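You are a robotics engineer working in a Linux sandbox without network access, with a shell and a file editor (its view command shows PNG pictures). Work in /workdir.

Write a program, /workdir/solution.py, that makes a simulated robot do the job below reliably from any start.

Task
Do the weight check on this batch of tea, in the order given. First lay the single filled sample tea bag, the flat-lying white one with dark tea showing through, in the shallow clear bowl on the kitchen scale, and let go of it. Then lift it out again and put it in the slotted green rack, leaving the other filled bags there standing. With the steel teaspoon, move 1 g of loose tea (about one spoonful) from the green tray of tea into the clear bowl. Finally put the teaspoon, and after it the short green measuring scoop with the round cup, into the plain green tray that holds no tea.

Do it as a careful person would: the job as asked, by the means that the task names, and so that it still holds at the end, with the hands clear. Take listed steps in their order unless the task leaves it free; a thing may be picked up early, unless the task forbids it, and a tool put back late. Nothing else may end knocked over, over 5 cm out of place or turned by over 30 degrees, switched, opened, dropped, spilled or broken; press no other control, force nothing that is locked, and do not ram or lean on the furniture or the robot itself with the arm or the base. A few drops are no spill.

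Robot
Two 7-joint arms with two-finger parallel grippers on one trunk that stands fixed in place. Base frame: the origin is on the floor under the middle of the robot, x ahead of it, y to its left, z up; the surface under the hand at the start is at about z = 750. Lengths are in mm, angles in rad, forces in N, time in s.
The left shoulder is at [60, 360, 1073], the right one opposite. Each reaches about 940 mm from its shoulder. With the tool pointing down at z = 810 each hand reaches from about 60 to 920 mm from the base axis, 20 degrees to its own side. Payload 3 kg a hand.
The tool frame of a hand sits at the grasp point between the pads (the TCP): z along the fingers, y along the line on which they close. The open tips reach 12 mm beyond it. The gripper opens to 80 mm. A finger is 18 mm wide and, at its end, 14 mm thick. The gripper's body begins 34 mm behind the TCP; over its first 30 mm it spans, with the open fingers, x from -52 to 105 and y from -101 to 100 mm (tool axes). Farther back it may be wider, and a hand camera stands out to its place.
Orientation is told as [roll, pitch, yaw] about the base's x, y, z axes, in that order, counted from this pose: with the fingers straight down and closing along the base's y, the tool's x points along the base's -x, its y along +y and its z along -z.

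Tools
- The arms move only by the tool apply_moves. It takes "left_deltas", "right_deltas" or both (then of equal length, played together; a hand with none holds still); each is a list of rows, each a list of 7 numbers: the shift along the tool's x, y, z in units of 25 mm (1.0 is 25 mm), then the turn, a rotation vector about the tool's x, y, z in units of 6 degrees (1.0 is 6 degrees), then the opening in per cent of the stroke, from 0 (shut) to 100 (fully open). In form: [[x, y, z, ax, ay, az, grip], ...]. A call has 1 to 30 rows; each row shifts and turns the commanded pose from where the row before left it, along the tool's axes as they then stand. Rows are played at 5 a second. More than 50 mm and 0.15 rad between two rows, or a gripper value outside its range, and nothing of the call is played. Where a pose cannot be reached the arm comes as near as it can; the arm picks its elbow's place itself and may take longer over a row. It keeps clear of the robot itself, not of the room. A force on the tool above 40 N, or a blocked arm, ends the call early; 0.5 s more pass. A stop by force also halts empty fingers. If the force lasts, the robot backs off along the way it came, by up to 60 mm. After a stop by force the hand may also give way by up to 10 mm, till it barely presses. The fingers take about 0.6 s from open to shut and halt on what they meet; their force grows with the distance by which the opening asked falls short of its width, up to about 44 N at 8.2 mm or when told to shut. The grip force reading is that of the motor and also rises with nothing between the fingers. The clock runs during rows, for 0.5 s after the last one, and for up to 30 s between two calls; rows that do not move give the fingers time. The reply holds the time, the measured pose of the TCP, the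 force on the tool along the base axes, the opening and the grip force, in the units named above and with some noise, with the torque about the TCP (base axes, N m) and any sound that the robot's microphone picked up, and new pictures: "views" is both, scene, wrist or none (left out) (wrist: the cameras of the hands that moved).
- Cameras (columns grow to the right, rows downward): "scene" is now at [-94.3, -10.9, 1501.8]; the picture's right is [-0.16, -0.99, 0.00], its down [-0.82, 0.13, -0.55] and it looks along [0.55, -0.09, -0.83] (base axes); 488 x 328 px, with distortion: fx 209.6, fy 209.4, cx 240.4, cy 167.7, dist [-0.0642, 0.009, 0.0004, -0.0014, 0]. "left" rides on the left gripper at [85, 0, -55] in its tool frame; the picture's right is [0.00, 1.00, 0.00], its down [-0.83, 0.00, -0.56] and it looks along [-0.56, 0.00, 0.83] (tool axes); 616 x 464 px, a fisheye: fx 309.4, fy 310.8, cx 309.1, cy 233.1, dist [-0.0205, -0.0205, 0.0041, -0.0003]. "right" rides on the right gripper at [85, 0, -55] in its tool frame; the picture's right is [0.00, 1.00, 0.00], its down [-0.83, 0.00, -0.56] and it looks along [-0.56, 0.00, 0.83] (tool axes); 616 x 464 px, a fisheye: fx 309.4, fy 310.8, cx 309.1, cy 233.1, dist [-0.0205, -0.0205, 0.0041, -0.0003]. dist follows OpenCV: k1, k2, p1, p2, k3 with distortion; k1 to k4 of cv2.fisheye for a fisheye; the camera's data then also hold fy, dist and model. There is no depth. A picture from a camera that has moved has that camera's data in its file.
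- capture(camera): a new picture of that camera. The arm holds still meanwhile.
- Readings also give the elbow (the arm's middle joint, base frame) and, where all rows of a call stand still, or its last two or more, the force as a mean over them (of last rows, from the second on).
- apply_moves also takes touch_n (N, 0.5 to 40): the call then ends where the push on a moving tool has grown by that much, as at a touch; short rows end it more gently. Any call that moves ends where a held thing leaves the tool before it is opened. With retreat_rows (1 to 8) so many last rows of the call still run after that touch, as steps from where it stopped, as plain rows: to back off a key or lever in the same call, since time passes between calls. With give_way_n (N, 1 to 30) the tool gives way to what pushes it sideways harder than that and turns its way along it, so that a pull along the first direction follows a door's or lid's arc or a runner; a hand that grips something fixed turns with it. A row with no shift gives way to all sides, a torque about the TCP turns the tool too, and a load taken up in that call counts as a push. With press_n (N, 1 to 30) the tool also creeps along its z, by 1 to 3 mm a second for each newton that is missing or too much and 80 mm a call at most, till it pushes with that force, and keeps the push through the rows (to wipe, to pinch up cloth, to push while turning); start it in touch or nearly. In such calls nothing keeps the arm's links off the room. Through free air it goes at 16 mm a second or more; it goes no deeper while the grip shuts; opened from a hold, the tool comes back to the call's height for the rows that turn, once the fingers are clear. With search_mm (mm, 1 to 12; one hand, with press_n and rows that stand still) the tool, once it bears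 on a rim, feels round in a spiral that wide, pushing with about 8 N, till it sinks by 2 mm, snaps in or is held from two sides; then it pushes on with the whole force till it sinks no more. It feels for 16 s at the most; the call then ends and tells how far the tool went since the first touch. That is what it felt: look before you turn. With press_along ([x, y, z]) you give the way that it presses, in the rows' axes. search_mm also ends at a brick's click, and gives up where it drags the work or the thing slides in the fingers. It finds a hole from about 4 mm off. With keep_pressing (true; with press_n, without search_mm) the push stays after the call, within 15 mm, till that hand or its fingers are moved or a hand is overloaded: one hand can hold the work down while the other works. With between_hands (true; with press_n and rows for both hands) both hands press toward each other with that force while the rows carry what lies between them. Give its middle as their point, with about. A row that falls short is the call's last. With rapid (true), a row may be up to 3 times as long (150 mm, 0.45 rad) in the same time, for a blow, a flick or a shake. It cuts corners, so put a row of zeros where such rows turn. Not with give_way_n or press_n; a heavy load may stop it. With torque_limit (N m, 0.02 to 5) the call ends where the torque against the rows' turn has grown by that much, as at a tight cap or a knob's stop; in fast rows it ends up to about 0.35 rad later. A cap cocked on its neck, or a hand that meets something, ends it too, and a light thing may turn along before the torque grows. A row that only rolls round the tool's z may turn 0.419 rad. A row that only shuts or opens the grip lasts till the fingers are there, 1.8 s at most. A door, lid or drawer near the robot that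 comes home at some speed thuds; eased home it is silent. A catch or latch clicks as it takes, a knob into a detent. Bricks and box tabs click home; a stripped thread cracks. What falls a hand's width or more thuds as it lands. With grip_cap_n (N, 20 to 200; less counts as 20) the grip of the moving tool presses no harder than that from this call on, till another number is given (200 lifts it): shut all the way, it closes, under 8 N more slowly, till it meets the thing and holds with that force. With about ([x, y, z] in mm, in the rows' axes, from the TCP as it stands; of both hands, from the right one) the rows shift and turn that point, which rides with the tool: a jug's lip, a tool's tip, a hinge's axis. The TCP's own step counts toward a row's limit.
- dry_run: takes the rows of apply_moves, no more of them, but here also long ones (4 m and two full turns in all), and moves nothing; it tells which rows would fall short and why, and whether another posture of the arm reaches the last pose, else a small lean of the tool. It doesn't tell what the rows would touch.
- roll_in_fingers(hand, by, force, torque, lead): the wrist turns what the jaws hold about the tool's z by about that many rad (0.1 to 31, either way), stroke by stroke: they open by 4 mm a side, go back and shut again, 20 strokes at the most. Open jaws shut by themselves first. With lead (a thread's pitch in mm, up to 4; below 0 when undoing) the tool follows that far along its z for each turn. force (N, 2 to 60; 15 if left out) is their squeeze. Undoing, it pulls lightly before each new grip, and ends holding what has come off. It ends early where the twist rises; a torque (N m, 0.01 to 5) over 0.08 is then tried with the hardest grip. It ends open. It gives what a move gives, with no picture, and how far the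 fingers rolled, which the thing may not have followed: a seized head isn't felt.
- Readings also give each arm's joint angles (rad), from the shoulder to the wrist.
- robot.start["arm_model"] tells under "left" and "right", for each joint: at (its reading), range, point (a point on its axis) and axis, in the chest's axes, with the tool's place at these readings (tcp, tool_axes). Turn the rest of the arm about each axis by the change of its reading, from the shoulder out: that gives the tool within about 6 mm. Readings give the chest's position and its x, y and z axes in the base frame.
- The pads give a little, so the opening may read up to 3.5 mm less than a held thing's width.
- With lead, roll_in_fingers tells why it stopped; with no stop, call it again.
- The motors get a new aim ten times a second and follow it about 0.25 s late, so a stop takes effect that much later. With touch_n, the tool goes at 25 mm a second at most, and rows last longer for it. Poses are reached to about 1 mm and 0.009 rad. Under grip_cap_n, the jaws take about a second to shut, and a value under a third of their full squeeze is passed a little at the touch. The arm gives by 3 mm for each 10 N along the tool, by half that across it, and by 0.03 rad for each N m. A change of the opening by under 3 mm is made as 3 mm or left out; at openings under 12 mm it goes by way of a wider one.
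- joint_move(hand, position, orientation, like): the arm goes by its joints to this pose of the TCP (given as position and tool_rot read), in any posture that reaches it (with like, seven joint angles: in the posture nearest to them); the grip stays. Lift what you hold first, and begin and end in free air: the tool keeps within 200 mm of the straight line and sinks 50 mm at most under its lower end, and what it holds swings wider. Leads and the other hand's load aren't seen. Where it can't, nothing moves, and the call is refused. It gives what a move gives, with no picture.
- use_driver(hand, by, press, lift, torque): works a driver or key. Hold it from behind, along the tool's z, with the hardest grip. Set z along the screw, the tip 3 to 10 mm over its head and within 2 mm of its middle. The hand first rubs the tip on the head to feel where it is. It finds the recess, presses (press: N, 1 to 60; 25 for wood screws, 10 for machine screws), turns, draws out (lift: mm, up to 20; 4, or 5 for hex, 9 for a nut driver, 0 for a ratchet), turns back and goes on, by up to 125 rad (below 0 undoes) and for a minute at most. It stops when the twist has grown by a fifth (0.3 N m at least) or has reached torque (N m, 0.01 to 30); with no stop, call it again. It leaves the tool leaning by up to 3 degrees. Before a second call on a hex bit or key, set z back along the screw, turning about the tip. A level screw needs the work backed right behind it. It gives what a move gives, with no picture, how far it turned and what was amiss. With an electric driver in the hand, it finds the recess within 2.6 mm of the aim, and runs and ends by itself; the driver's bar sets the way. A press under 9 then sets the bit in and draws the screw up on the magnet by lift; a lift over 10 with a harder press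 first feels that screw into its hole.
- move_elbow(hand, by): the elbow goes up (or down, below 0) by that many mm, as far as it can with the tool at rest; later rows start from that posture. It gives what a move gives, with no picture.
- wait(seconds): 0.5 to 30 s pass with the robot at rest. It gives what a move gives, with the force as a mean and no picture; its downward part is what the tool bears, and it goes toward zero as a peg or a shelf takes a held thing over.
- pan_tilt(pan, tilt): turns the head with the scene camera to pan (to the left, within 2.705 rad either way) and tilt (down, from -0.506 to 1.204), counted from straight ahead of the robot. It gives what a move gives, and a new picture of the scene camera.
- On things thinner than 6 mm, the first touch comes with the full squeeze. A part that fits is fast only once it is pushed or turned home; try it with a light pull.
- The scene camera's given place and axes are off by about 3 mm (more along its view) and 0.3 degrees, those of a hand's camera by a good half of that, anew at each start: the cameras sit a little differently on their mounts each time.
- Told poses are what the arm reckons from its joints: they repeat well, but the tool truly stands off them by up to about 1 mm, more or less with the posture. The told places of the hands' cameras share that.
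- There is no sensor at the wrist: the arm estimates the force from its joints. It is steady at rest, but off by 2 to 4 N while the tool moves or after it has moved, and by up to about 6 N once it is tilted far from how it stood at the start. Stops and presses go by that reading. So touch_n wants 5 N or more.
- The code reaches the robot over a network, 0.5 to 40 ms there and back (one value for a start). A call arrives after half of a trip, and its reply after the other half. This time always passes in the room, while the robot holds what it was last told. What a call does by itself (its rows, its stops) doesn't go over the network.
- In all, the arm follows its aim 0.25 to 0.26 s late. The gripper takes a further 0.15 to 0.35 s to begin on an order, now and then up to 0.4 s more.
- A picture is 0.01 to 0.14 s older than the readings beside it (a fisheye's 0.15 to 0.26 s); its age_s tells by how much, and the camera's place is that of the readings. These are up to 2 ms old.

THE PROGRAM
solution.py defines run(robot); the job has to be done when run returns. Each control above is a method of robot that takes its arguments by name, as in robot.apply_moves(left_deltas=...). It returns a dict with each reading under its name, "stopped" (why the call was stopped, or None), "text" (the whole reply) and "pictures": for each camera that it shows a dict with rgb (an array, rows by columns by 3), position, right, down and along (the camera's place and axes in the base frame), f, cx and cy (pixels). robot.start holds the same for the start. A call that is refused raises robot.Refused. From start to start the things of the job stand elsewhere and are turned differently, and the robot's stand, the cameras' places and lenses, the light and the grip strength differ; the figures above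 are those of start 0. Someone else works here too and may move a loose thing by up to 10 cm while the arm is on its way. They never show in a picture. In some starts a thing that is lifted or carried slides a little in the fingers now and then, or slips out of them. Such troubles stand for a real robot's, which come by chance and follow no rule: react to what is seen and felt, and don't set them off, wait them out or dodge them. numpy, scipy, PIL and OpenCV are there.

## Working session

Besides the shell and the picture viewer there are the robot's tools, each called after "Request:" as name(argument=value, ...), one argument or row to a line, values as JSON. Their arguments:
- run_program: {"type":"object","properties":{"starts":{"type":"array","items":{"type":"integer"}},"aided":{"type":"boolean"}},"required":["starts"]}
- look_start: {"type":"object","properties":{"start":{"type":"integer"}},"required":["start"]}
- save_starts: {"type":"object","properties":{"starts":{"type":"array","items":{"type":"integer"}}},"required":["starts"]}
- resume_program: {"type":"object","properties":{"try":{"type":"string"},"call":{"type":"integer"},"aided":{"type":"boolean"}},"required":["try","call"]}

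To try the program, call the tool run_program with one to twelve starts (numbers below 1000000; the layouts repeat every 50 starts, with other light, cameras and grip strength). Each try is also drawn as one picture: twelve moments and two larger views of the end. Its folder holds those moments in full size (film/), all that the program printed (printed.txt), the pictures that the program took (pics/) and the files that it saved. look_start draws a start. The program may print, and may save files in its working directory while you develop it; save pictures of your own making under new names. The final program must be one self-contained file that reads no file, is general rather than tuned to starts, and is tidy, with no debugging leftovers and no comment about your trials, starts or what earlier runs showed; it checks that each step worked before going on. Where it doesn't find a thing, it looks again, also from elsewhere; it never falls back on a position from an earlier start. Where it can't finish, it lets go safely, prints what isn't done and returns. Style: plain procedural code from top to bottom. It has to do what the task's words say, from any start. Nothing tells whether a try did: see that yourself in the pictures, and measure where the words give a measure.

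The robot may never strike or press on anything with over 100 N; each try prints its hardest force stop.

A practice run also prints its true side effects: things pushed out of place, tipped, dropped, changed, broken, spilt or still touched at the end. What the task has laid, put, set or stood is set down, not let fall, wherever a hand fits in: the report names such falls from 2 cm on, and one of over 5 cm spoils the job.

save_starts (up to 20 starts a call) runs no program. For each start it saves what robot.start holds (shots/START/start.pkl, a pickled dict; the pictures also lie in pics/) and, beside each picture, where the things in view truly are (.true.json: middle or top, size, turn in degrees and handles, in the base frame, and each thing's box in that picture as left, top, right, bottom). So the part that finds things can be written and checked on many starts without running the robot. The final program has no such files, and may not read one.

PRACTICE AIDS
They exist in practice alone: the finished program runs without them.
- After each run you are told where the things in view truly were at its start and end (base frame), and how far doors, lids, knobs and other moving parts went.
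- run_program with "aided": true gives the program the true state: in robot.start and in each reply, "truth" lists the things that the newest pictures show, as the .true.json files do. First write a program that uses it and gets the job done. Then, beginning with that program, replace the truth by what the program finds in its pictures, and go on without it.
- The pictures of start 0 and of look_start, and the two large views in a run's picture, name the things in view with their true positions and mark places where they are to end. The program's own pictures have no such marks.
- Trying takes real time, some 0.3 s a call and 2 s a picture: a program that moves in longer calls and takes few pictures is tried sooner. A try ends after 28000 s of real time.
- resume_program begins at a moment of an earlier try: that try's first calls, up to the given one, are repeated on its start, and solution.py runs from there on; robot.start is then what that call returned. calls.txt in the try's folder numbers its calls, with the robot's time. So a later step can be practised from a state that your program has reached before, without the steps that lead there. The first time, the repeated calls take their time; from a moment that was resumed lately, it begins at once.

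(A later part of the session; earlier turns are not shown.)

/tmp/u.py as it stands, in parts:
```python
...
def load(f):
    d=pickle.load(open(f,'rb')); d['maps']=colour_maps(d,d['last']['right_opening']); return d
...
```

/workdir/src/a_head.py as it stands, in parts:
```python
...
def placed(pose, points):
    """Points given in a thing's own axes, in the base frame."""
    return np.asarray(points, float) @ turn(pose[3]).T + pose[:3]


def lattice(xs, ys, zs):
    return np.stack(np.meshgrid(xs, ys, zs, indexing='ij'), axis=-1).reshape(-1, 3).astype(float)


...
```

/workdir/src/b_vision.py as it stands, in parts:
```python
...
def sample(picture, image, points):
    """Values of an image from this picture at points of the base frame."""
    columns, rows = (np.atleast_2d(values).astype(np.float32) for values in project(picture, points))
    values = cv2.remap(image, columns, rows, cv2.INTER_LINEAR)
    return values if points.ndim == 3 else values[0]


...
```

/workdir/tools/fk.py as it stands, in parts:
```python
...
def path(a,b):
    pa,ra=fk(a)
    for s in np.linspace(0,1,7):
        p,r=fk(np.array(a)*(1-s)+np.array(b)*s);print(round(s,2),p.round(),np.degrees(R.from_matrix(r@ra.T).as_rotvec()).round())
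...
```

```bash
cd /workdir; cat src/f_steps.py; cat tools/build.sh dev/dbg.py dev/t0.py
```

```text
# ---------------------------------------------------------------- the tea bag

def take_bag(job, *choices):
    """Pinch the bag with the first of these grips that there is room for, or else fetch it out by one end."""
    if job.things['bag'][2] == TABLE or lies_in(job, 'bag', 'bowl') or lies_in(job, 'bag', 'rack'):
        for ways in choices:
            if choose_grip(job, 'bag', ways):
                return pick_up(job, 'bag', ways)
    pick_up(job, 'bag', BAG_CORNER_GRIPS)
    raise Mishap('the bag has to be laid flat first')


def put_in_bowl(job):
    """Lay the held bag in the bowl, turned so that there is room to take it again the way the rack needs it."""
    def can_be_taken(yaw):
        pose = np.array([*job.things['bowl'][:2], ground(job.things, job.things['bowl'][:3]), yaw])
        return any(fits(job.things, hand_for(pose, grip), grip.opening) for grip in BAG_GRIPS_FOR_RACK[:12])

    good = {yaw for yaw in range(0, 360, 15) if can_be_taken(yaw)}
    yaws = [yaw for yaw in good if {(yaw - 15) % 360, (yaw + 15) % 360} <= good] or range(0, 360, 15)
    put_in(job, 'bowl', [(0, 0)], [job.grip.spin + yaw for yaw in yaws], (job.grip.lean,))


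def lay_bag_in_bowl(job):
    locate(job, 'bowl')
    if not is_put_in(job, 'bag', 'bowl', BAG_GRIPS):
        take_bag(job, BAG_GRIPS)
        put_in_bowl(job)


def put_bag_in_rack(job):
    """The bag is laid crosswise on the strip of floor in front of the standing bags."""
    for kind in ('rack', 'bowl'):
        locate(job, kind)
    if is_put_in(job, 'bag', 'rack', BAG_GRIPS_FOR_RACK):
        return
    take_bag(job, BAG_GRIPS_FOR_RACK, BAG_GRIPS)
    if abs(wrap(job.grip.spin)) != 90:
        put_in_bowl(job)
        pick_up(job, 'bag', BAG_GRIPS_FOR_RACK)
    put_in(job, 'rack', [(0, -45), (0, -57), (0, -20)], (0,), (-10, -14, -18), (0, 5, 10))


# ---------------------------------------------------------------- the teaspoon

SPOON_TIP = np.array([70.0, 0.0, 7.5])
# How far the spoon may have slid, drooped and rolled in the fingers.
SLIP_FOR_SPOONING = (6.5, 10, 13.5)
SLIP_FOR_CARRYING = (9, 25, 25)


def park_spoon(job):
    """Lay the held spoon on the table in front of the trays, pointing at them: there is room for every grip."""
    tray, height = job.things['tea tray'], job.source[2] - job.origin[2] + TABLE + 1
    lean, roll = job.source[4] + np.clip(job.droop, -10, 15), job.source[5]
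    for along, yaw, beside in itertools.product((-163, -185), (0, 20, -20), (40, 80, 0, 120, 160)):
        tip = np.array([*placed(tray, [along, beside, 0]), tray[3] + yaw])
        pose = np.array([*placed(tip, -SPOON_TIP)[:2], TABLE, tip[3]])
        hand = unwound([0, 0, height, pose[3] + job.grip.spin, lean, roll])
        hand[:2] = (pose - pose_of_held(job, hand))[:2]
        if (ground(job.things, placed(pose, SPOON_OUTLINE), 15).max() == TABLE and fits(job.things, raised(hand, 4), 18)
                and fits(job.things, hand_for(pose, SPOON_GRIP), 50)):
            return set_down(job, hand)
    set_down(job, job.source)


def roll_of_spoon(job):
    """How far the spoon lies rolled, seen from the side: 180 if it is upside down."""
    pose = job.things['spoon']
    yaw = wrap(pose[3] + 90, 180)
    travel(job, hand_with_camera_at(pose[:3] + turn(yaw) @ [-130, 0, 150], yaw, -10), opening=80)
    picture = look(job)
    if sharpen(picture, 'upturned spoon', pose)[1] > sharpen(picture, 'spoon', pose)[1] + 0.15:
        return 180
    return max(SPOON_ROLLS, key=lambda roll: sharpen(picture, ('spoon', roll), pose)[1])


def turn_spoon_over(job):
    """Gripped askew, the flat handle tips onto its side in the fingers. Rolling the hand back does the rest."""
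    pick_up(job, 'spoon', SPOON_TURNING_GRIPS)
    job.source = raised(job.source, 6) * [1, 1, 1, 1, 1, -1]
    park_spoon(job)


def take_spoon(job):
    """Pick the spoon up by its handle, with the camera over its bowl.

    The flat handle is held by its edges and tips over if it is held askew, so the hand rolls the way the spoon lies.
    If it lies upside down, or there is no room for that grip, it is first laid the way the grip needs it.
    """
    for _ in range(5):
        locate(job, 'spoon')
        roll = roll_of_spoon(job)
        if roll == 180:
            if choose_grip(job, 'spoon', SPOON_TURNING_GRIPS):
                turn_spoon_over(job)
            else:
                drag(job, 'spoon', SPOON_DRAGS, [(-45, 0)])
        elif choose_grip(job, 'spoon', SPOON_GRIPS[-int(roll / 12)]):
            pick_up(job, 'spoon', SPOON_GRIPS[-int(roll / 12)])
            job.grip, job.tip = SPOON_GRIP, in_tool(SPOON_GRIP, SPOON_TIP)
            return
        elif choose_grip(job, 'spoon', SPOON_NECK_GRIPS):
            pick_up(job, 'spoon', SPOON_NECK_GRIPS)
            park_spoon(job)
        else:
            drag(job, 'spoon', SPOON_DRAGS, [(-45, 0)])
    raise Mishap('the spoon cannot be laid ready for the grip')


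def spoon_hand(job, tip, yaw, tilt):
    """The hand's pose that has the spoon's tip at this place, the spoon pointing along yaw and tilted tip down."""
    angles = [yaw + 180, job.grip.lean + job.droop - tilt, 0]
    return unwound([*(tip - axes(*angles) @ job.tip), *angles])


def measure_spoon(job):
    """See over the bare table how far the empty spoon has slid, drooped and rolled in the fingers."""
    tray = job.things['tea tray']
    _, rim, weights = edge('red', SPOON_OUTLINE[np.r_[-13:0, 0:12]], 1, (0.4, 1, 1.8), (0.4, 1, 1.8))

    def slipped(slip, points):
        slide, droop, roll, swing, aside = slip
        pivot, rotation = np.array([-15, 0, 7]), turn(0, droop - 8) @ turn(swing, 0, roll) @ turn(0, 8)
        return in_tool(job.grip, (points + [slide, 0, 0] - pivot) @ rotation.T + pivot + [0, aside, 0])

    for beside in (0, 70, -50):
        carry(job, spoon_hand(job, placed(tray, [-172, beside, 72]), tray[3], 0))
        picture, hand = look(job), hand_pose(job)

        def misfit(slip):
            return weights @ sample(picture, picture['maps']['red'], carried(hand, slipped(slip, rim)))

        def settled(roll):
            rough = min(itertools.product(range(-24, 25, 2), range(-12, 41, 4), [roll], [-roll / 8], [0]), key=misfit)
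            simplex = rough + np.vstack([np.zeros(5), np.diag([1, 2, 5, 1, 1])])
            return minimize(misfit, rough, method='Nelder-Mead', options={'initial_simplex': simplex, 'xatol': 0.1})

        best = min(map(settled, (-16, 0, 16)), key=lambda result: result.fun)
        if best.fun < -0.7:
            job.tip, job.droop = slipped(best.x, SPOON_TIP), best.x[1]
            job.middle, job.load = slipped(best.x, np.zeros(3)), slipped(best.x, UNDERSIDE['spoon'])
            return best.x[:3] + [0, 0, 2.5]
    return None


def hold_spoon(job, limits):
    """Have the spoon sit well in the fingers; lay it down and take it anew if it doesn't."""
    for _ in range(5):
        if not job.held:
            take_spoon(job)
        slip = measure_spoon(job) if job.reply['right_opening'] > 3.8 else None
        if slip is not None and np.all(np.abs(slip) < limits):
            return
        park_spoon(job)
    raise Mishap('the spoon does not sit well in the fingers')


# ---------------------------------------------------------------- the loose tea

# The leaves fall in small clumps. One of them shades about 40 square mm of the bowl and weighs about 0.084 g.
GRAMS_PER_AREA = 0.084 / 40
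WANTED_GRAMS = 1.0
# Clumps come off the spoon several at a time, so pouring stops a little short of what is wanted.
ENOUGH_GRAMS = 0.9
# Heights of the spoon's tip over the table. They leave room for the spoon to droop.
CARRY_HEIGHT = 130
POUR_HEIGHT = 80
STEEPEST = 62


def shaded_area(picture, bowl):
    """Area of the bowl that the leaves cover, counted by the light they take away, so that blur doesn't matter."""
    steps = np.arange(-76, 76.1, 0.5)
    points = lattice(steps, steps, [0]).reshape(len(steps), len(steps), 3)
    radius = np.hypot(points[..., 0], points[..., 1])
    points[..., 2] = np.interp(radius, [45, 60, 70, 79], [37, 44, 55, 70])
    light = sample(picture, picture['rgb'].mean(axis=2).astype(np.float32), points + bowl[:3])
    blank = cv2.medianBlur(cv2.morphologyEx(light, cv2.MORPH_CLOSE, np.ones((61, 61))).astype(np.uint8), 21)
    _, blobs = cv2.connectedComponents(((light < 0.75 * blank) & (radius < 72)).astype(np.uint8))
    leaves = np.isin(blobs, blobs[(light < 0.5 * blank) & (blobs > 0)])
    leaves = cv2.dilate(leaves.astype(np.uint8), np.ones((7, 7))) > 0
    bare = (~leaves & (radius < 72)).astype(np.float32)
    blank = cv2.GaussianBlur(light * bare, (0, 0), 10)[leaves] / (cv2.GaussianBlur(bare, (0, 0), 10)[leaves] + 1e-9)
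    return np.sum(1 - (light[leaves] / blank) ** 2.2) / 4


def weigh_by_eye(job):
    """Grams of tea in the bowl. The spoon stays over the tea tray meanwhile."""
    tray, bowl = job.things['tea tray'], job.things['bowl']
    x, y, _ = (bowl[:3] - tray[:3]) @ turn(tray[3])
    tip = placed(tray, [np.clip(x + 25, -80, 80), np.sign(y) * 50, CARRY_HEIGHT])
    carry(job, spoon_hand(job, tip, tray[3], -8), step=25)
    picture = look(job)
    for kind in ('bowl', 'tea tray'):
        check_in_passing(job, picture, kind)
    return GRAMS_PER_AREA * shaded_area(picture, sharpen(picture, 'bowl', bowl)[0])


def dig(job, beside, reach):
    """Push the spoon from the middle of the tray into the far heap, this far, and lift it out level."""
    tray = job.things['tea tray']

    def at(along, height, tilt):
        return spoon_hand(job, placed(tray, [along, beside, height]), tray[3], tilt)

    carry(job, at(33, 100, 0))
    job.digs, job.laden = job.digs + 1, True
    move_freely(job, [at(33, 57, 20)])
    move_freely(job, [at(33, 21, 20)], step=12)
    move_freely(job, [at(reach, 20.5, 12), at(reach + 3, 52, 0), at(reach, 90, -8)], step=8, twist=3)
    move_freely(job, [at(reach - 40, CARRY_HEIGHT, -8)], step=22)
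    check_hold(job)


def pour(job, place, spot_in_place, yaw, tilt):
    """Tilt the spoon this far with its tip over a spot of a container, and level it again."""
    def at(height, tip_tilt):
        return spoon_hand(job, placed(job.things[place], [*spot_in_place, height]), yaw, tip_tilt)

    carry(job, at(CARRY_HEIGHT, -8), step=25)
    move_freely(job, [at(POUR_HEIGHT + 10, 14), at(POUR_HEIGHT, tilt)], step=15, twist=5, rest=2)
    move_freely(job, [at(POUR_HEIGHT + 10, 14), at(CARRY_HEIGHT, -8)], step=20)
    check_hold(job)


def empty_spoon(job):
    """Tip what is left on the spoon back into the tea tray."""
    tray, job.laden = job.things['tea tray'], False
    for yaw, along in itertools.product(range(0, -181, -30), (-30, -55)):
        hand = spoon_hand(job, placed(tray, [along, 0, POUR_HEIGHT]), tray[3] + yaw, 68)
        if fits(job.things, hand, 6) and reachable(job, hand):
            return pour(job, 'tea tray', (along, 0), tray[3] + yaw, 68)
    raise Mishap('the spoon cannot be tipped over the tea tray')


def trickle(job, grams):
    """Tilt the spoon over the bowl, a little more steeply each time, till there is enough or the spoon is empty.

    The handle tapers, so the opening tells when the spoon has slid too far in the fingers to go on.
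    """
    tilt, snug = 12, job.reply['right_opening']
    for spot_in_bowl in itertools.cycle([(-5, -16), (-5, 14), (-20, 0)]):
        if grams >= ENOUGH_GRAMS or tilt >= STEEPEST or abs(job.reply['right_opening'] - snug) > 0.7:
            return grams
        tilt = min(STEEPEST, tilt + max(3, 6 * (WANTED_GRAMS - grams)) + 6 * (tilt < 30))
        pour(job, 'bowl', spot_in_bowl, job.things['tea tray'][3], tilt)
        grams = weigh_by_eye(job)


def dose_tea(job):
    for kind in ('plain tray', 'bowl', 'tea tray'):
        locate(job, kind)
    hold_spoon(job, SLIP_FOR_SPOONING)
    grams = weigh_by_eye(job)
    while grams < ENOUGH_GRAMS:
        if job.digs == 15:
            raise Mishap('the spoon brings up too little tea')
        beside = (0, -30, 30)[job.digs % 3]
        reach = (81 if grams < WANTED_GRAMS / 2 else 75) - (4 if beside else 0) + 8 * (job.digs // 3)
        dig(job, beside, min(reach, 98))
        grams = trickle(job, grams)
        empty_spoon(job)
        if grams < ENOUGH_GRAMS:
            hold_spoon(job, SLIP_FOR_SPOONING)
    print(f'tea in the bowl: about {grams:.2f} g')


# ---------------------------------------------------------------- tidying up

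def stow_spoon(job):
    if not job.held:
        locate(job, 'plain tray')
        if is_put_in(job, 'spoon', 'plain tray', SPOON_GRIPS[0]):
            return
    hold_spoon(job, SLIP_FOR_CARRYING)
    put_in(job, 'plain tray', [(x, -28) for x in range(30, -41, -10)], (180,), np.arange(-16, 21, 2) + job.droop)


def draw_scoop_clear(job):
    """Slide the scoop out to the lane and along it, till there is ample room to take it."""
    outward, way = min(0, lane(job) - 20 - job.things['scoop'][0]), []
    for along in range(0, 241, 30):
        way.append((outward, along))
        if len(fitting(job, 'scoop', SCOOP_GRIPS, way[-1])) > 30:
            break
    drag(job, 'scoop', SCOOP_DRAGS, way)
    locate(job, 'scoop')


def stow_scoop(job):
    locate(job, 'plain tray')
    if is_put_in(job, 'scoop', 'plain tray', SLANTED_SCOOP_GRIPS):
        return
    if job.things['scoop'][2] == TABLE and not choose_grip(job, 'scoop', SCOOP_GRIPS):
        draw_scoop_clear(job)
    pick_up(job, 'scoop', SCOOP_GRIPS if choose_grip(job, 'scoop', SCOOP_GRIPS) else SLANTED_SCOOP_GRIPS)
    leans = job.grip.lean + np.array([0, -5, 5, -10, 10])
    put_in(job, 'plain tray', [(-86, 0), (-76, 0), (-66, 0)], SCOOP_SPINS, leans)


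# ---------------------------------------------------------------- the job

def new_job(robot):
    """All that the program knows while it works."""
    return SimpleNamespace(
        robot=robot,
        reply=robot.start,                     # the newest readings
        opening={'left': 80, 'right': 80},     # the openings asked for
        gains=white_balance(robot.start['pictures']['right']),
        camera_shift=np.zeros(3),              # how far the hand camera sits off its given place
        things={},                             # poses of the things that are not in the hand
        held=None,                             # the thing in the hand,
        grip=None,                             # how it was taken,
        source=None,                           # the hand's pose then,
        origin=None,                           # and its own pose then
        middle=None,                           # its middle in the tool's axes,
        load=None,                             # its underside,
        tip=None,                              # and the spoon's tip
        droop=0.0,                             # how far the spoon has drooped in the fingers
        laden=False,                           # whether there may be tea on the spoon
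        fallen=False,                          # whether the thing last held has fallen
        digs=0,                                # spoonfuls fetched
        doubts=[])                             # containers that seemed to have been moved


def take_stock(job):
    move_freely(job, [[400, 480, 1080, 0, 0, 0]], side='left')
    survey(job, CONTAINERS + LOOSE)
    calibrate_camera(job)


def recover(job):
    """After a mishap: note where a lost thing will have fallen, get the hand clear, and lay down what it holds."""
    move(job, [], rest=2)
    if job.held and not holding(job):
        job.things[job.held] = pose_of_held(job, hand_pose(job))
        job.held, job.fallen = None, True
        move(job, [], opening=job.grip.opening, rest=3)
    if hand_pose(job)[2] < TABLE + 120:
        move(job, [raised(hand_pose(job), 40)], step=15)
    unwind(job)
    if job.held == 'spoon':
        if job.laden:
            empty_spoon(job)
        park_spoon(job)
    elif dangles(job):
        set_down(job, spare_place(job))
    elif job.held:
        set_down(job, job.source)


def persist(job, step):
    """Try a step till it has worked, starting afresh from what is seen after each mishap. Three knocks end it."""
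    knocks = 0
    for attempt in range(12):
        try:
            if attempt:
                recover(job)
            step(job)
            return True
        except (Mishap, job.robot.Refused) as mishap:
            print(f'{step.__name__}: {mishap}')
            knocks += 'force' in str(mishap) or 'blocked' in str(mishap)
            if knocks == 3:
                break
    return False


def withdraw(job):
    recover(job)
    travel(job, [450, -300, 1030, 0, 0, 0], opening=80)


def run(robot):
    job = new_job(robot)
    steps = [(take_stock, 'find the things'),
             (lay_bag_in_bowl, 'lay the sample bag in the bowl'),
             (put_bag_in_rack, 'put the sample bag in the rack'),
             (dose_tea, 'spoon 1 g of tea into the bowl'),
             (stow_spoon, 'put the teaspoon in the plain tray'),
             (stow_scoop, 'put the scoop in the plain tray')]
    while steps and persist(job, steps[0][0]):
        steps.pop(0)
    persist(job, withdraw)
    print('not done: ' + '; '.join(text for _, text in steps) if steps else 'done')
#!/bin/bash
# build.sh [dbg] [extra files]
cd /workdir; cat src/[a-f]_*.py > solution.py
if [ "$1" = dbg ]; then shift; cat dev/dbg.py "$@" >> solution.py; fi
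python3 -m py_compile solution.py && wc -l solution.py


# ---- debugging wrapper (dev only)
import pickle, sys, functools
np.set_printoptions(precision=1, suppress=True, linewidth=200)
DBG = SimpleNamespace(n=0, truth=None, job=None, log=open('log.txt', 'w', buffering=1), depth=0)
NAME={'tea tray':'tea tray','plain tray':'bright green tray','rack':'slotted rack','basket':'pink basket','bowl':'weighing bowl','bag':'sample tea bag','spoon':'teaspoon','scoop':'measuring scoop'}
def log(*a):
    t = DBG.job.reply['t'] if DBG.job else 0
    print('%6.1f' % t, ' ' * DBG.depth, *a, file=DBG.log)
def truepose(k):
    for t in DBG.truth or []:
        if t['name']==NAME[k]:
            c=np.array([*t['centre'],t.get('yaw',0)],float)
            if k in('tea tray','plain tray','rack','basket','bowl'): c[3]+=90
            if k=='bag': c[3]-=90
            if k=='rack': c[0]-=163
            if k=='scoop': c[:3]=placed(c,[-11.7,0,0])
            return c, t.get('tilt')
def look(job):
    DBG.job = job
    ease_arm(job)
    move(job, [], rest=1)
    r = job.robot.capture(camera='right'); picture = r['pictures']['right']
    DBG.n += 1; DBG.truth = r.get('truth')
    f = sys._getframe(1)
    picture = shifted_camera(picture, job.camera_shift)
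    d = dict(picture); d['truth'] = DBG.truth; d['last'] = {k: v for k, v in job.reply.items() if k not in ('pictures', 'truth')}; d['side'] = 'right'
    d['things'] = dict(job.things); d['hand'] = hand_pose(job); d['shift'] = job.camera_shift; d['gains'] = job.gains
    pickle.dump(d, open(f'p{DBG.n:03d}_{f.f_code.co_name}.pkl', 'wb'))
    picture['maps'] = colour_maps(picture, job.gains, job.reply['right_opening'])
    return picture
def fmt(v):
    if isinstance(v, SimpleNamespace): return 'job' if hasattr(v, 'robot') else 'grip(%s spin %s lean %s roll %s)' % (v.offset, v.spin, v.lean, v.roll)
    if isinstance(v, dict): return 'pic'
    if callable(v): return v.__name__
    if isinstance(v, list) and v and isinstance(v[0], SimpleNamespace): return '..'
    if isinstance(v, str) and v.startswith('stopped'): return v[:70]
    if isinstance(v, (list, range)) and len(v) > 4 or isinstance(v, np.ndarray) and v.size > 6: return '..'
    if isinstance(v, float): return '%.2f' % v
    if isinstance(v, tuple): return '(' + ' '.join(fmt(x) for x in v) + ')'
    return str(v)
def traced(name, after=None):
    fn = globals()[name]
    @functools.wraps(fn)
    def w(job, *a, **k):
        DBG.job = job; DBG.depth += 1
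        try: r = fn(job, *a, **k)
        except Exception as e:
            DBG.depth -= 1; log(name, *map(fmt, a), '!!', repr(e)[:200]); raise
        DBG.depth -= 1
        extra = after(job, r, *a) if after else ''
        if extra is not None: log(name, *map(fmt, a), '->', fmt(r), extra)
        return r
    globals()[name] = w
def _spot(job, r, pic, kind, middle, reach):
    if reach > 200: return None
    t = truepose(kind)
    if not t: return 'p%d' % DBG.n
    e = r[0] - t[0]; e[3] = wrap(e[3]); return 'p%d err %s tilt %s' % (DBG.n, e[[0, 1, 3]], t[1])
def _state(job, r, *a): return 'hand %s open %.1f f %.0f elbow %s' % (hand_pose(job), job.reply['right_opening'], job.reply['right_finger_force'], np.array(job.reply['right_elbow']).round())
def _meas(job, r, *a):
    t = truepose('spoon'); h = hand_pose(job)
    if not t or r is None: return 'p%d' % DBG.n
    return 'p%d truetilt %s mytilt %.1f open %.1f' % (DBG.n, t[1], 20 + r[1] - h[4], job.reply['right_opening'])
def _move(job, r, goals, *a):
    return None if not r else 'hand %s F %s open %.1f' % (hand_pose(job), job.reply['right_force'], job.reply['right_opening'])
traced('spot', _spot); traced('move', _move); traced('check_in_passing', lambda j, r, *a: None)
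traced('survey', lambda j, r, *a: str({k: v.round().tolist() for k, v in j.things.items()}))
traced('calibrate_camera', lambda j, r: 'shift %s bowl err %s' % (j.camera_shift, truepose('bowl') and (j.things['bowl'] - truepose('bowl')[0])[:2]))
for n in ('pick_up', 'set_down', 'recover', 'approach'): traced(n, _state)
traced('measure_spoon', _meas); traced('weigh_by_eye', lambda j, r: 'clumps %.1f p%d' % (r / GRAMS_PER_AREA / 40, DBG.n))
traced('roll_of_spoon', lambda j, r: 'tilt %s' % (truepose('spoon') or [0, None])[1])
for n in ('drag', 'turn_spoon_over', 'choose_grip', 'choose_drop', 'dig', 'pour', 'park_spoon', 'persist'): traced(n)
traced('unwind', lambda j, r: 'joints %s hand %s' % (np.round(j.reply['right_joint angles'], 2).tolist(), hand_pose(j)))
traced('change_posture', lambda j, r, *a: 'joints %s hand %s' % (np.round(j.reply['right_joint angles'], 2).tolist(), hand_pose(j)))

def setup(robot):
    job = SimpleNamespace(robot=robot, reply=robot.start, opening={'left': 80, 'right': robot.start['right_opening']}, camera_shift=np.zeros(3),
                          gains=np.ones(3), things={}, held=None, fallen=False, digs=0, doubts=[])
    DBG.job = job
    return job
def side_views(job):
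    pose = job.things['spoon']
    for side in (90, -90):
        for lean in (-10,):
            yaw = pose[3] + side
            hand = unwound(hand_with_camera_at(pose[:3] + turn(yaw) @ [-130, 0, 150], yaw, lean))
            log('side view', hand, within_reach(hand))
            travel(job, hand, opening=80); look(job)
```

Request:
look_start(
  start=27,
)

```text
t: 0.0
left_position: [481.0, 67.4, 1042.8]
left_tool_rot: [-0.002, -0.002, 0.0]
left_force: [0.0, 0.0, 0.0]
left_ft_torque: [0.0, 0.0, 0.0]
left_opening: 80.0
left_finger_force: 0.0
left_joint angles: [0.476, -0.073, 0.129, 2.232, 0.012, 0.981, 0.599]
left_elbow: [107.1, 323.8, 1393.8]
right_position: [481.0, -367.2, 1103.0]
right_tool_rot: [0.0, 0.0, 0.002]
right_force: [0.0, 0.0, 0.0]
right_ft_torque: [0.0, 0.0, 0.0]
right_opening: 80.0
right_finger_force: 0.2
right_joint angles: [-0.021, -0.41, 0.003, 2.412, 0.002, 1.14, -0.019]
right_elbow: [10.1, -359.0, 1396.1]
chest position: [0.1, -0.2, 1072.9]
chest axes: [[1.0, 0.0, 0.0], [0.0, 1.0, 0.0], [0.0, 0.0, 1.0]]
head pan, tilt: [0.199, 0.92]
pictures: runs/071_start27/pics/000_scene.png, runs/071_start27/pics/000_right.png, runs/071_start27/pics/000_left.png
```

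Request:
save_starts(
  starts=[27,77,127,177],
)

```text
shots/27: start.pkl, pics/000_scene.true.json, pics/000_right.true.json, pics/000_left.true.json
shots/77: start.pkl, pics/000_scene.true.json, pics/000_right.true.json, pics/000_left.true.json
shots/127: start.pkl, pics/000_scene.true.json, pics/000_right.true.json, pics/000_left.true.json
shots/177: start.pkl, pics/000_scene.true.json, pics/000_right.true.json, pics/000_left.true.json
```

View /workdir/runs/071_start27/pics/000_scene.png

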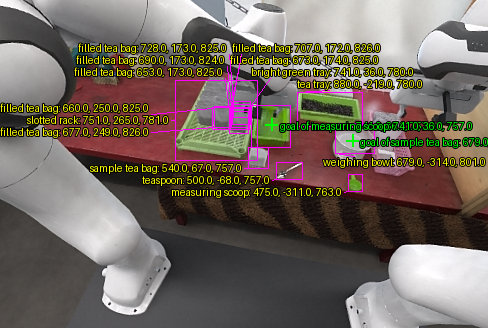

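```bash
cd /workdir; cat shots/27/pics/000_scene.true.json | python3 -c "
import json,sys
d=json.load(sys.stdin)
for t in (d if isinstance(d,list) else d.get('things',d)): print(t)
"; cat tools/brief.py; ls shots | tr '\n' ' '; ls runs/070_start27 runs/070_start27/pics | head -30
```

```text
{'name': 'sample tea bag', 'centre': [540.0, 67.0, 757.0], 'size': [72.0, 16.0, 100.0], 'yaw': -90.0, 'tilt': 93, 'foot_top_z': [746.0, 768.0], 'box': [248, 147, 268, 168]}
{'name': 'weighing bowl', 'centre': [679.0, -314.0, 801.0], 'size': [159.0, 159.0, 38.0], 'yaw': -90.0, 'tilt': 0, 'foot_top_z': [782.0, 820.0], 'box': [335, 123, 374, 153]}
{'name': 'slotted rack', 'centre': [751.0, 265.0, 781.0], 'size': [302.0, 494.0, 63.0], 'yaw': -90.0, 'tilt': 0, 'foot_top_z': [750.0, 813.0], 'box': [175, 80, 257, 160]}
{'name': 'teaspoon', 'centre': [500.0, -68.0, 757.0], 'size': [140.0, 29.0, 14.0], 'yaw': 137.0, 'tilt': 0, 'foot_top_z': [750.0, 764.0], 'handles': [[514.0, -81.0, 757.0]], 'box': [276, 162, 302, 179]}
{'name': 'tea tray', 'centre': [880.0, -219.0, 780.0], 'size': [155.0, 289.0, 60.0], 'yaw': 0.0, 'tilt': 0, 'foot_top_z': [750.0, 810.0], 'box': [297, 92, 362, 126]}
{'name': 'bright green tray', 'centre': [741.0, 36.0, 780.0], 'size': [155.0, 289.0, 60.0], 'yaw': -87.0, 'tilt': 0, 'foot_top_z': [750.0, 810.0], 'box': [251, 105, 290, 147]}
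{'name': 'measuring scoop', 'centre': [475.0, -311.0, 763.0], 'size': [74.0, 51.0, 25.0], 'yaw': 5.0, 'tilt': 0, 'foot_top_z': [750.0, 775.0], 'box': [348, 174, 362, 191]}
{'name': 'filled tea bag', 'centre': [653.0, 173.0, 825.0], 'size': [72.0, 16.0, 100.0], 'yaw': -89.0, 'tilt': 0, 'foot_top_z': [775.0, 875.0], 'box': [229, 111, 248, 133]}
{'name': 'filled tea bag', 'centre': [673.0, 174.0, 825.0], 'size': [72.0, 17.0, 101.0], 'yaw': -90.0, 'tilt': 0, 'foot_top_z': [775.0, 876.0], 'box': [230, 108, 249, 129]}
{'name': 'filled tea bag', 'centre': [690.0, 173.0, 824.0], 'size': [72.0, 16.0, 99.0], 'yaw': -89.0, 'tilt': 0, 'foot_top_z': [775.0, 874.0], 'box': [231, 107, 249, 127]}
{'name': 'filled tea bag', 'centre': [707.0, 172.0, 826.0], 'size': [72.0, 16.0, 103.0], 'yaw': -90.0, 'tilt': 0, 'foot_top_z': [775.0, 878.0], 'box': [232, 104, 250, 124]}
{'name': 'filled tea bag', 'centre': [660.0, 250.0, 825.0], 'size': [72.0, 16.0, 100.0], 'yaw': -89.0, 'tilt': 0, 'foot_top_z': [775.0, 875.0], 'box': [212, 107, 229, 129]}
{'name': 'tare button', 'centre': [589.0, -301.0, 772.0], 'handles': [[589.0, -301.0, 774.0]], 'moves': 'slides', 'axis': [0.12, -0.03, -0.99], 'now': -0.0, 'shut_open': [0.0, 2.0]}
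{'name': 'power button', 'centre': [595.0, -281.0, 772.0], 'handles': [[595.0, -281.0, 774.0]], 'moves': 'slides', 'axis': [0.12, -0.03, -0.99], 'now': -0.0, 'shut_open': [0.0, 2.0]}
{'name': 'filled tea bag', 'centre': [677.0, 249.0, 826.0], 'size': [72.0, 16.0, 102.0], 'yaw': -91.0, 'tilt': 0, 'foot_top_z': [775.0, 877.0], 'box': [214, 106, 230, 127]}
{'name': 'filled tea bag', 'centre': [728.0, 173.0, 825.0], 'size': [72.0, 16.0, 101.0], 'yaw': -91.0, 'tilt': 0, 'foot_top_z': [775.0, 876.0], 'box': [233, 101, 250, 117]}
import json,glob,numpy as np,sys
for s in range(20):
    d={}
    for f in glob.glob(f'shots/{s}/pics/*.true.json'):
        for t in json.load(open(f))['things']: d.setdefault(t['name'],t)
    o=np.array(d['tea tray']['centre'])-[752,-80,780]
    g=lambda n:(tuple((np.array(d[n]['centre'])-o)[:2].astype(int).tolist()),int(d[n]['yaw'])) if n in d else None
    print(s,o[:2].tolist(),'spoon',g('teaspoon'),'scoop',g('measuring scoop'),'bag',g('sample tea bag'),g('bright green tray'),g('weighing bowl'))
0 1 10 11 12 127 13 14 15 16 17 177 18 19 2 27 3 4 5 6 7 77 8 9 runs/070_start27:
calls.txt
film
film.png
pics
printed.txt
solution.py

runs/070_start27/pics:
000_left.json
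000_left.png
000_right.json
000_right.png
000_scene.json
000_scene.png
005_right.json
005_right.png
008_right.json
008_right.png
012_right.json
012_right.png
015_right.json
015_right.png
019_right.json
019_right.png
023_right.json
023_right.png
026_right.json
026_right.png
030_right.json
```

```bash
cd /workdir; python3 -c "
import cv2,glob,numpy as np
fs=sorted(glob.glob('runs/070_start27/pics/*_right.png'))[1:7]
ims=[cv2.imread(f) for f in fs]
cv2.imwrite('view/a.png',np.vstack([np.hstack(ims[:3]),np.hstack(ims[3:6])]))
im=cv2.imread('shots/27/pics/000_scene.png')
cv2.imwrite('view/b.png',cv2.resize(im[60:220,150:440],None,fx=4,fy=4,interpolation=cv2.INTER_CUBIC))
"; python3 tools/brief.py; cat runs/070_start2*/printed.txt | sort | uniq -c
```

```text
0 [0.0, 0.0] spoon ((469, -115), -93) scoop ((485, -246), 167) bag ((540, 117), -90) ((741, 86), -87) ((679, -264), -90)
1 [50.0, 0.0] spoon ((502, -93), -29) scoop ((492, -210), -22) bag ((540, 117), -90) ((741, 86), -87) ((679, -264), -90)
2 [50.0, -50.0] spoon ((501, -45), 163) scoop ((476, -287), 128) bag ((540, 117), -90) ((741, 86), -87) ((679, -264), -90)
3 [-50.0, -50.0] spoon ((482, -19), 101) scoop ((511, -270), 92) bag ((540, 117), -90) ((741, 86), -87) ((679, -264), -90)
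4 [0.0, -100.0] spoon ((505, -15), 3) scoop ((479, -260), 37) bag ((540, 117), -90) ((741, 86), -87) ((679, -264), -90)
5 [50.0, -100.0] spoon ((502, -53), 122) scoop ((474, -346), -120) bag ((540, 117), -90) ((741, 86), -87) ((679, -264), -90)
6 [0.0, -50.0] spoon ((469, -22), 98) scoop ((476, -225), -108) bag ((540, 117), -90) ((741, 86), -87) ((679, -264), -90)
7 [-50.0, -50.0] spoon ((554, -3), 88) scoop ((501, -285), 69) bag ((540, 117), -90) ((741, 86), -87) ((679, -264), -90)
8 [0.0, -50.0] spoon ((510, -193), 92) scoop ((485, -337), -99) bag ((540, 117), -90) ((741, 86), -87) ((679, -264), -90)
9 [0.0, -50.0] spoon ((465, -5), -98) scoop ((482, -193), -68) bag ((540, 117), -90) ((741, 86), -87) ((679, -264), -90)
10 [-50.0, 0.0] spoon ((472, -78), -85) scoop ((481, -358), -152) bag ((540, 117), -90) ((741, 86), -87) ((679, -264), -90)
11 [-50.0, -50.0] spoon ((504, -8), -48) scoop ((497, -252), -103) bag ((540, 117), -90) ((741, 86), -87) ((679, -264), -90)
12 [50.0, -50.0] spoon ((532, -62), -76) scoop ((491, -429), 101) bag ((540, 117), -90) ((741, 86), -87) ((679, -264), -90)
13 [50.0, -50.0] spoon ((472, -107), -83) scoop ((487, -337), 89) bag ((540, 117), -90) ((741, 86), -87) ((679, -264), -90)
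14 [-50.0, 0.0] spoon ((500, -13), 143) scoop ((496, -210), 175) bag ((540, 117), -90) ((741, 86), -87) ((679, -264), -90)
15 [0.0, -100.0] spoon ((486, -120), 58) scoop ((478, -310), -48) bag ((540, 117), -90) ((741, 86), -87) ((679, -264), -90)
16 [-50.0, -50.0] spoon ((494, -83), -173) scoop ((500, -282), -90) bag ((540, 117), -90) ((741, 86), -87) ((679, -264), -90)
17 [0.0, 0.0] spoon ((505, -158), 86) scoop ((478, -450), -51) bag ((540, 117), -90) ((741, 86), -87) ((679, -264), -90)
18 [-50.0, -100.0] spoon ((493, -177), -104) scoop ((489, -422), -66) bag ((540, 117), -90) ((741, 86), -87) ((679, -264), -90)
19 [50.0, -100.0] spoon ((493, -62), 4) scoop ((474, -223), 109) bag ((540, 117), -90) ((741, 86), -87) ((679, -264), -90)
      9 done
      1 not done: find the things; lay the sample bag in the bowl; put the sample bag in the rack; spoon 1 g of tea into the bowl; put the teaspoon in the plain tray; put the scoop in the plain tray
     12 take_stock: the tea tray cannot be found
      1 tea in the bowl: about 0.91 g
      1 tea in the bowl: about 0.92 g
      1 tea in the bowl: about 0.94 g
      1 tea in the bowl: about 1.01 g
      1 tea in the bowl: about 1.03 g
      1 tea in the bowl: about 1.05 g
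      1 tea in the bowl: about 1.14 g
      1 tea in the bowl: about 1.15 g
      1 tea in the bowl: about 1.25 g
```

View /workdir/view/a.png

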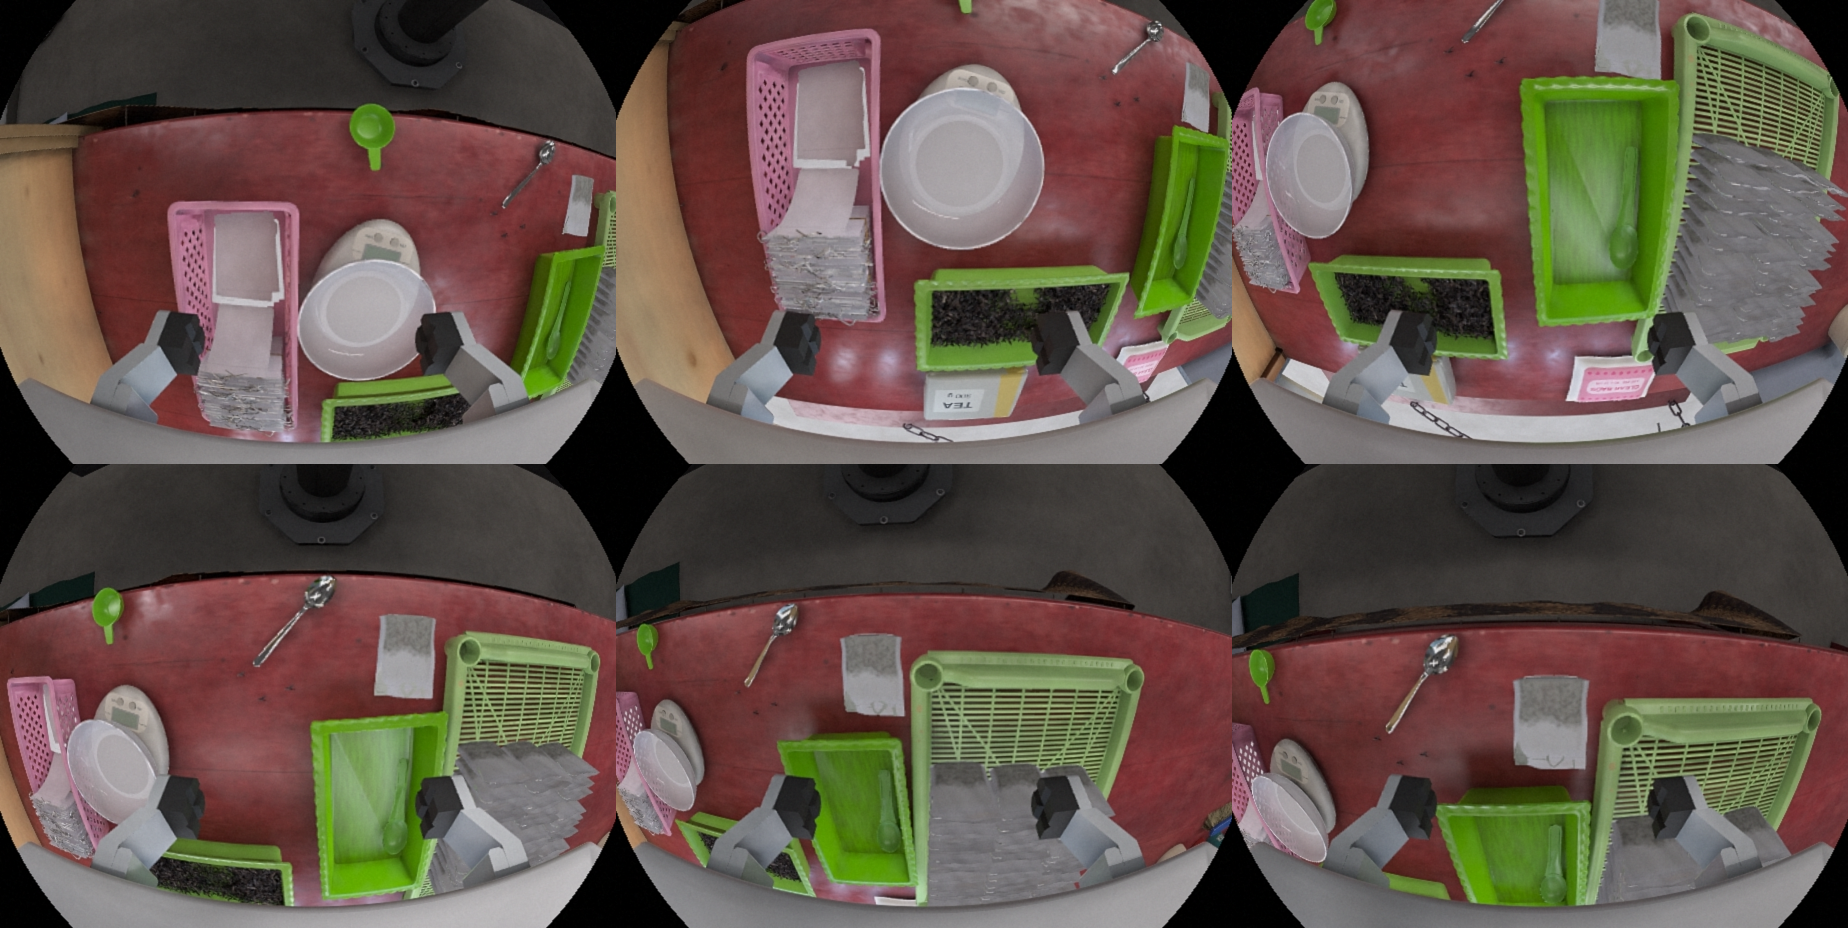

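View /workdir/view/b.png

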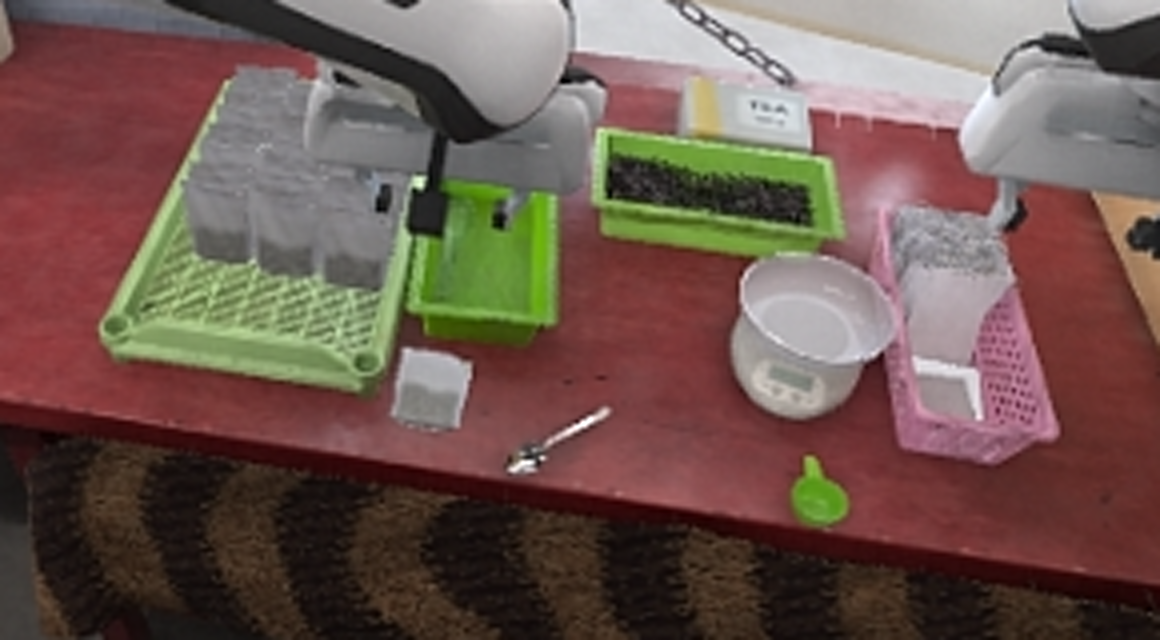

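```bash
cd /workdir
cat > tools/plan.py <<'EOF'
import sys, pickle, json, glob, numpy as np, cv2
sys.path.insert(0,'/workdir')
exec(open('/workdir/src/a_head.py').read()+open('/workdir/src/b_vision.py').read())
def load(f):
    if f.endswith('.pkl'): return pickle.load(open(f,'rb'))
    j=json.load(open(f.replace('.png','.json'))); j={k:(np.array(v) if isinstance(v,list) else v) for k,v in j.items()}
    j['rgb']=cv2.imread(f)[...,::-1]; j.setdefault('f',j.get('fx')); return j
def plan(p,pose,z,L=170,W=110,s=0.5):
    xs=np.arange(-L,L,s); ys=np.arange(W,-W,-s)
    pts=lattice(xs,ys,[z]).reshape(len(xs),len(ys),3).transpose(1,0,2)
    im=sample(p,np.ascontiguousarray(p['rgb'][...,::-1]),placed(np.array(pose,float),pts))
    for u in range(-100,101,50): cv2.line(im,(int((u+L)/s),0),(int((u+L)/s),40),(255,255,255),1); cv2.putText(im,str(u),(int((u+L)/s),55),0,0.5,(255,255,255))
    return im
EOF
cat runs/070_start27/pics/008_right.json; ls runs/069_*/ | head -40 | tr '\n' ' '
```

```text
{"position": [615.6, -350.0, 1098.6], "right": [0.002, 1.0, 0.0022], "down": [0.9137, -0.0027, 0.4064], "along": [0.4064, 0.0013, -0.9137], "f": 309.4, "cx": 309.1, "cy": 233.1, "fy": 310.8, "dist": [-0.0205, -0.0205, 0.0041, -0.0003], "model": "fisheye", "age_s": 0.18}runs/069_start303/: calls.txt film film.png log.txt p001_survey.pkl p002_survey.pkl p003_survey.pkl p004_survey.pkl p005_survey.pkl p006_calibrate_camera.pkl p007_calibrate_camera.pkl p008_locate.pkl p009_locate.pkl p010_approach.pkl p011_put_in.pkl p012_shed_bag.pkl p013_locate.pkl p014_locate.pkl p015_locate.pkl p016_locate.pkl p017_approach.pkl p018_put_in.pkl p019_shed_bag.pkl p020_locate.pkl p021_locate.pkl p022_locate.pkl p023_locate.pkl p024_locate.pkl p025_roll_of_spoon.pkl p026_approach.pkl p027_measure_spoon.pkl p028_weigh_by_eye.pkl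 p029_weigh_by_eye.pkl p030_weigh_by_eye.pkl p031_weigh_by_eye.pkl p032_weigh_by_eye.pkl p033_weigh_by_eye.pkl p034_weigh_by_eye.pkl p035_measure_spoon.pkl 
```

```bash
cd /workdir; cat > /tmp/a.py <<'EOF'
exec(open('/workdir/tools/plan.py').read())
ims=[]
for d in sorted(glob.glob('runs/069_*'))[:4]:
    fs=sorted(glob.glob(d+'/p*_roll_of_spoon.pkl'))
    n=int(fs[0].split('/')[-1][1:4])-2
    p=load(glob.glob(d+'/p%03d_*'%n)[0])
    ims.append(plan(p,p['things']['tea tray'],20))
for f in ('008','012'):
    p=load('runs/070_start27/pics/%s_right.png'%f)
    ims.append(plan(p,[880,-219,750,90],20))
cv2.imwrite('view/a.png',np.vstack([np.hstack(ims[i:i+2]) for i in (0,2,4)]))
EOF
python3 /tmp/a.py
```

```text
(no output)
```

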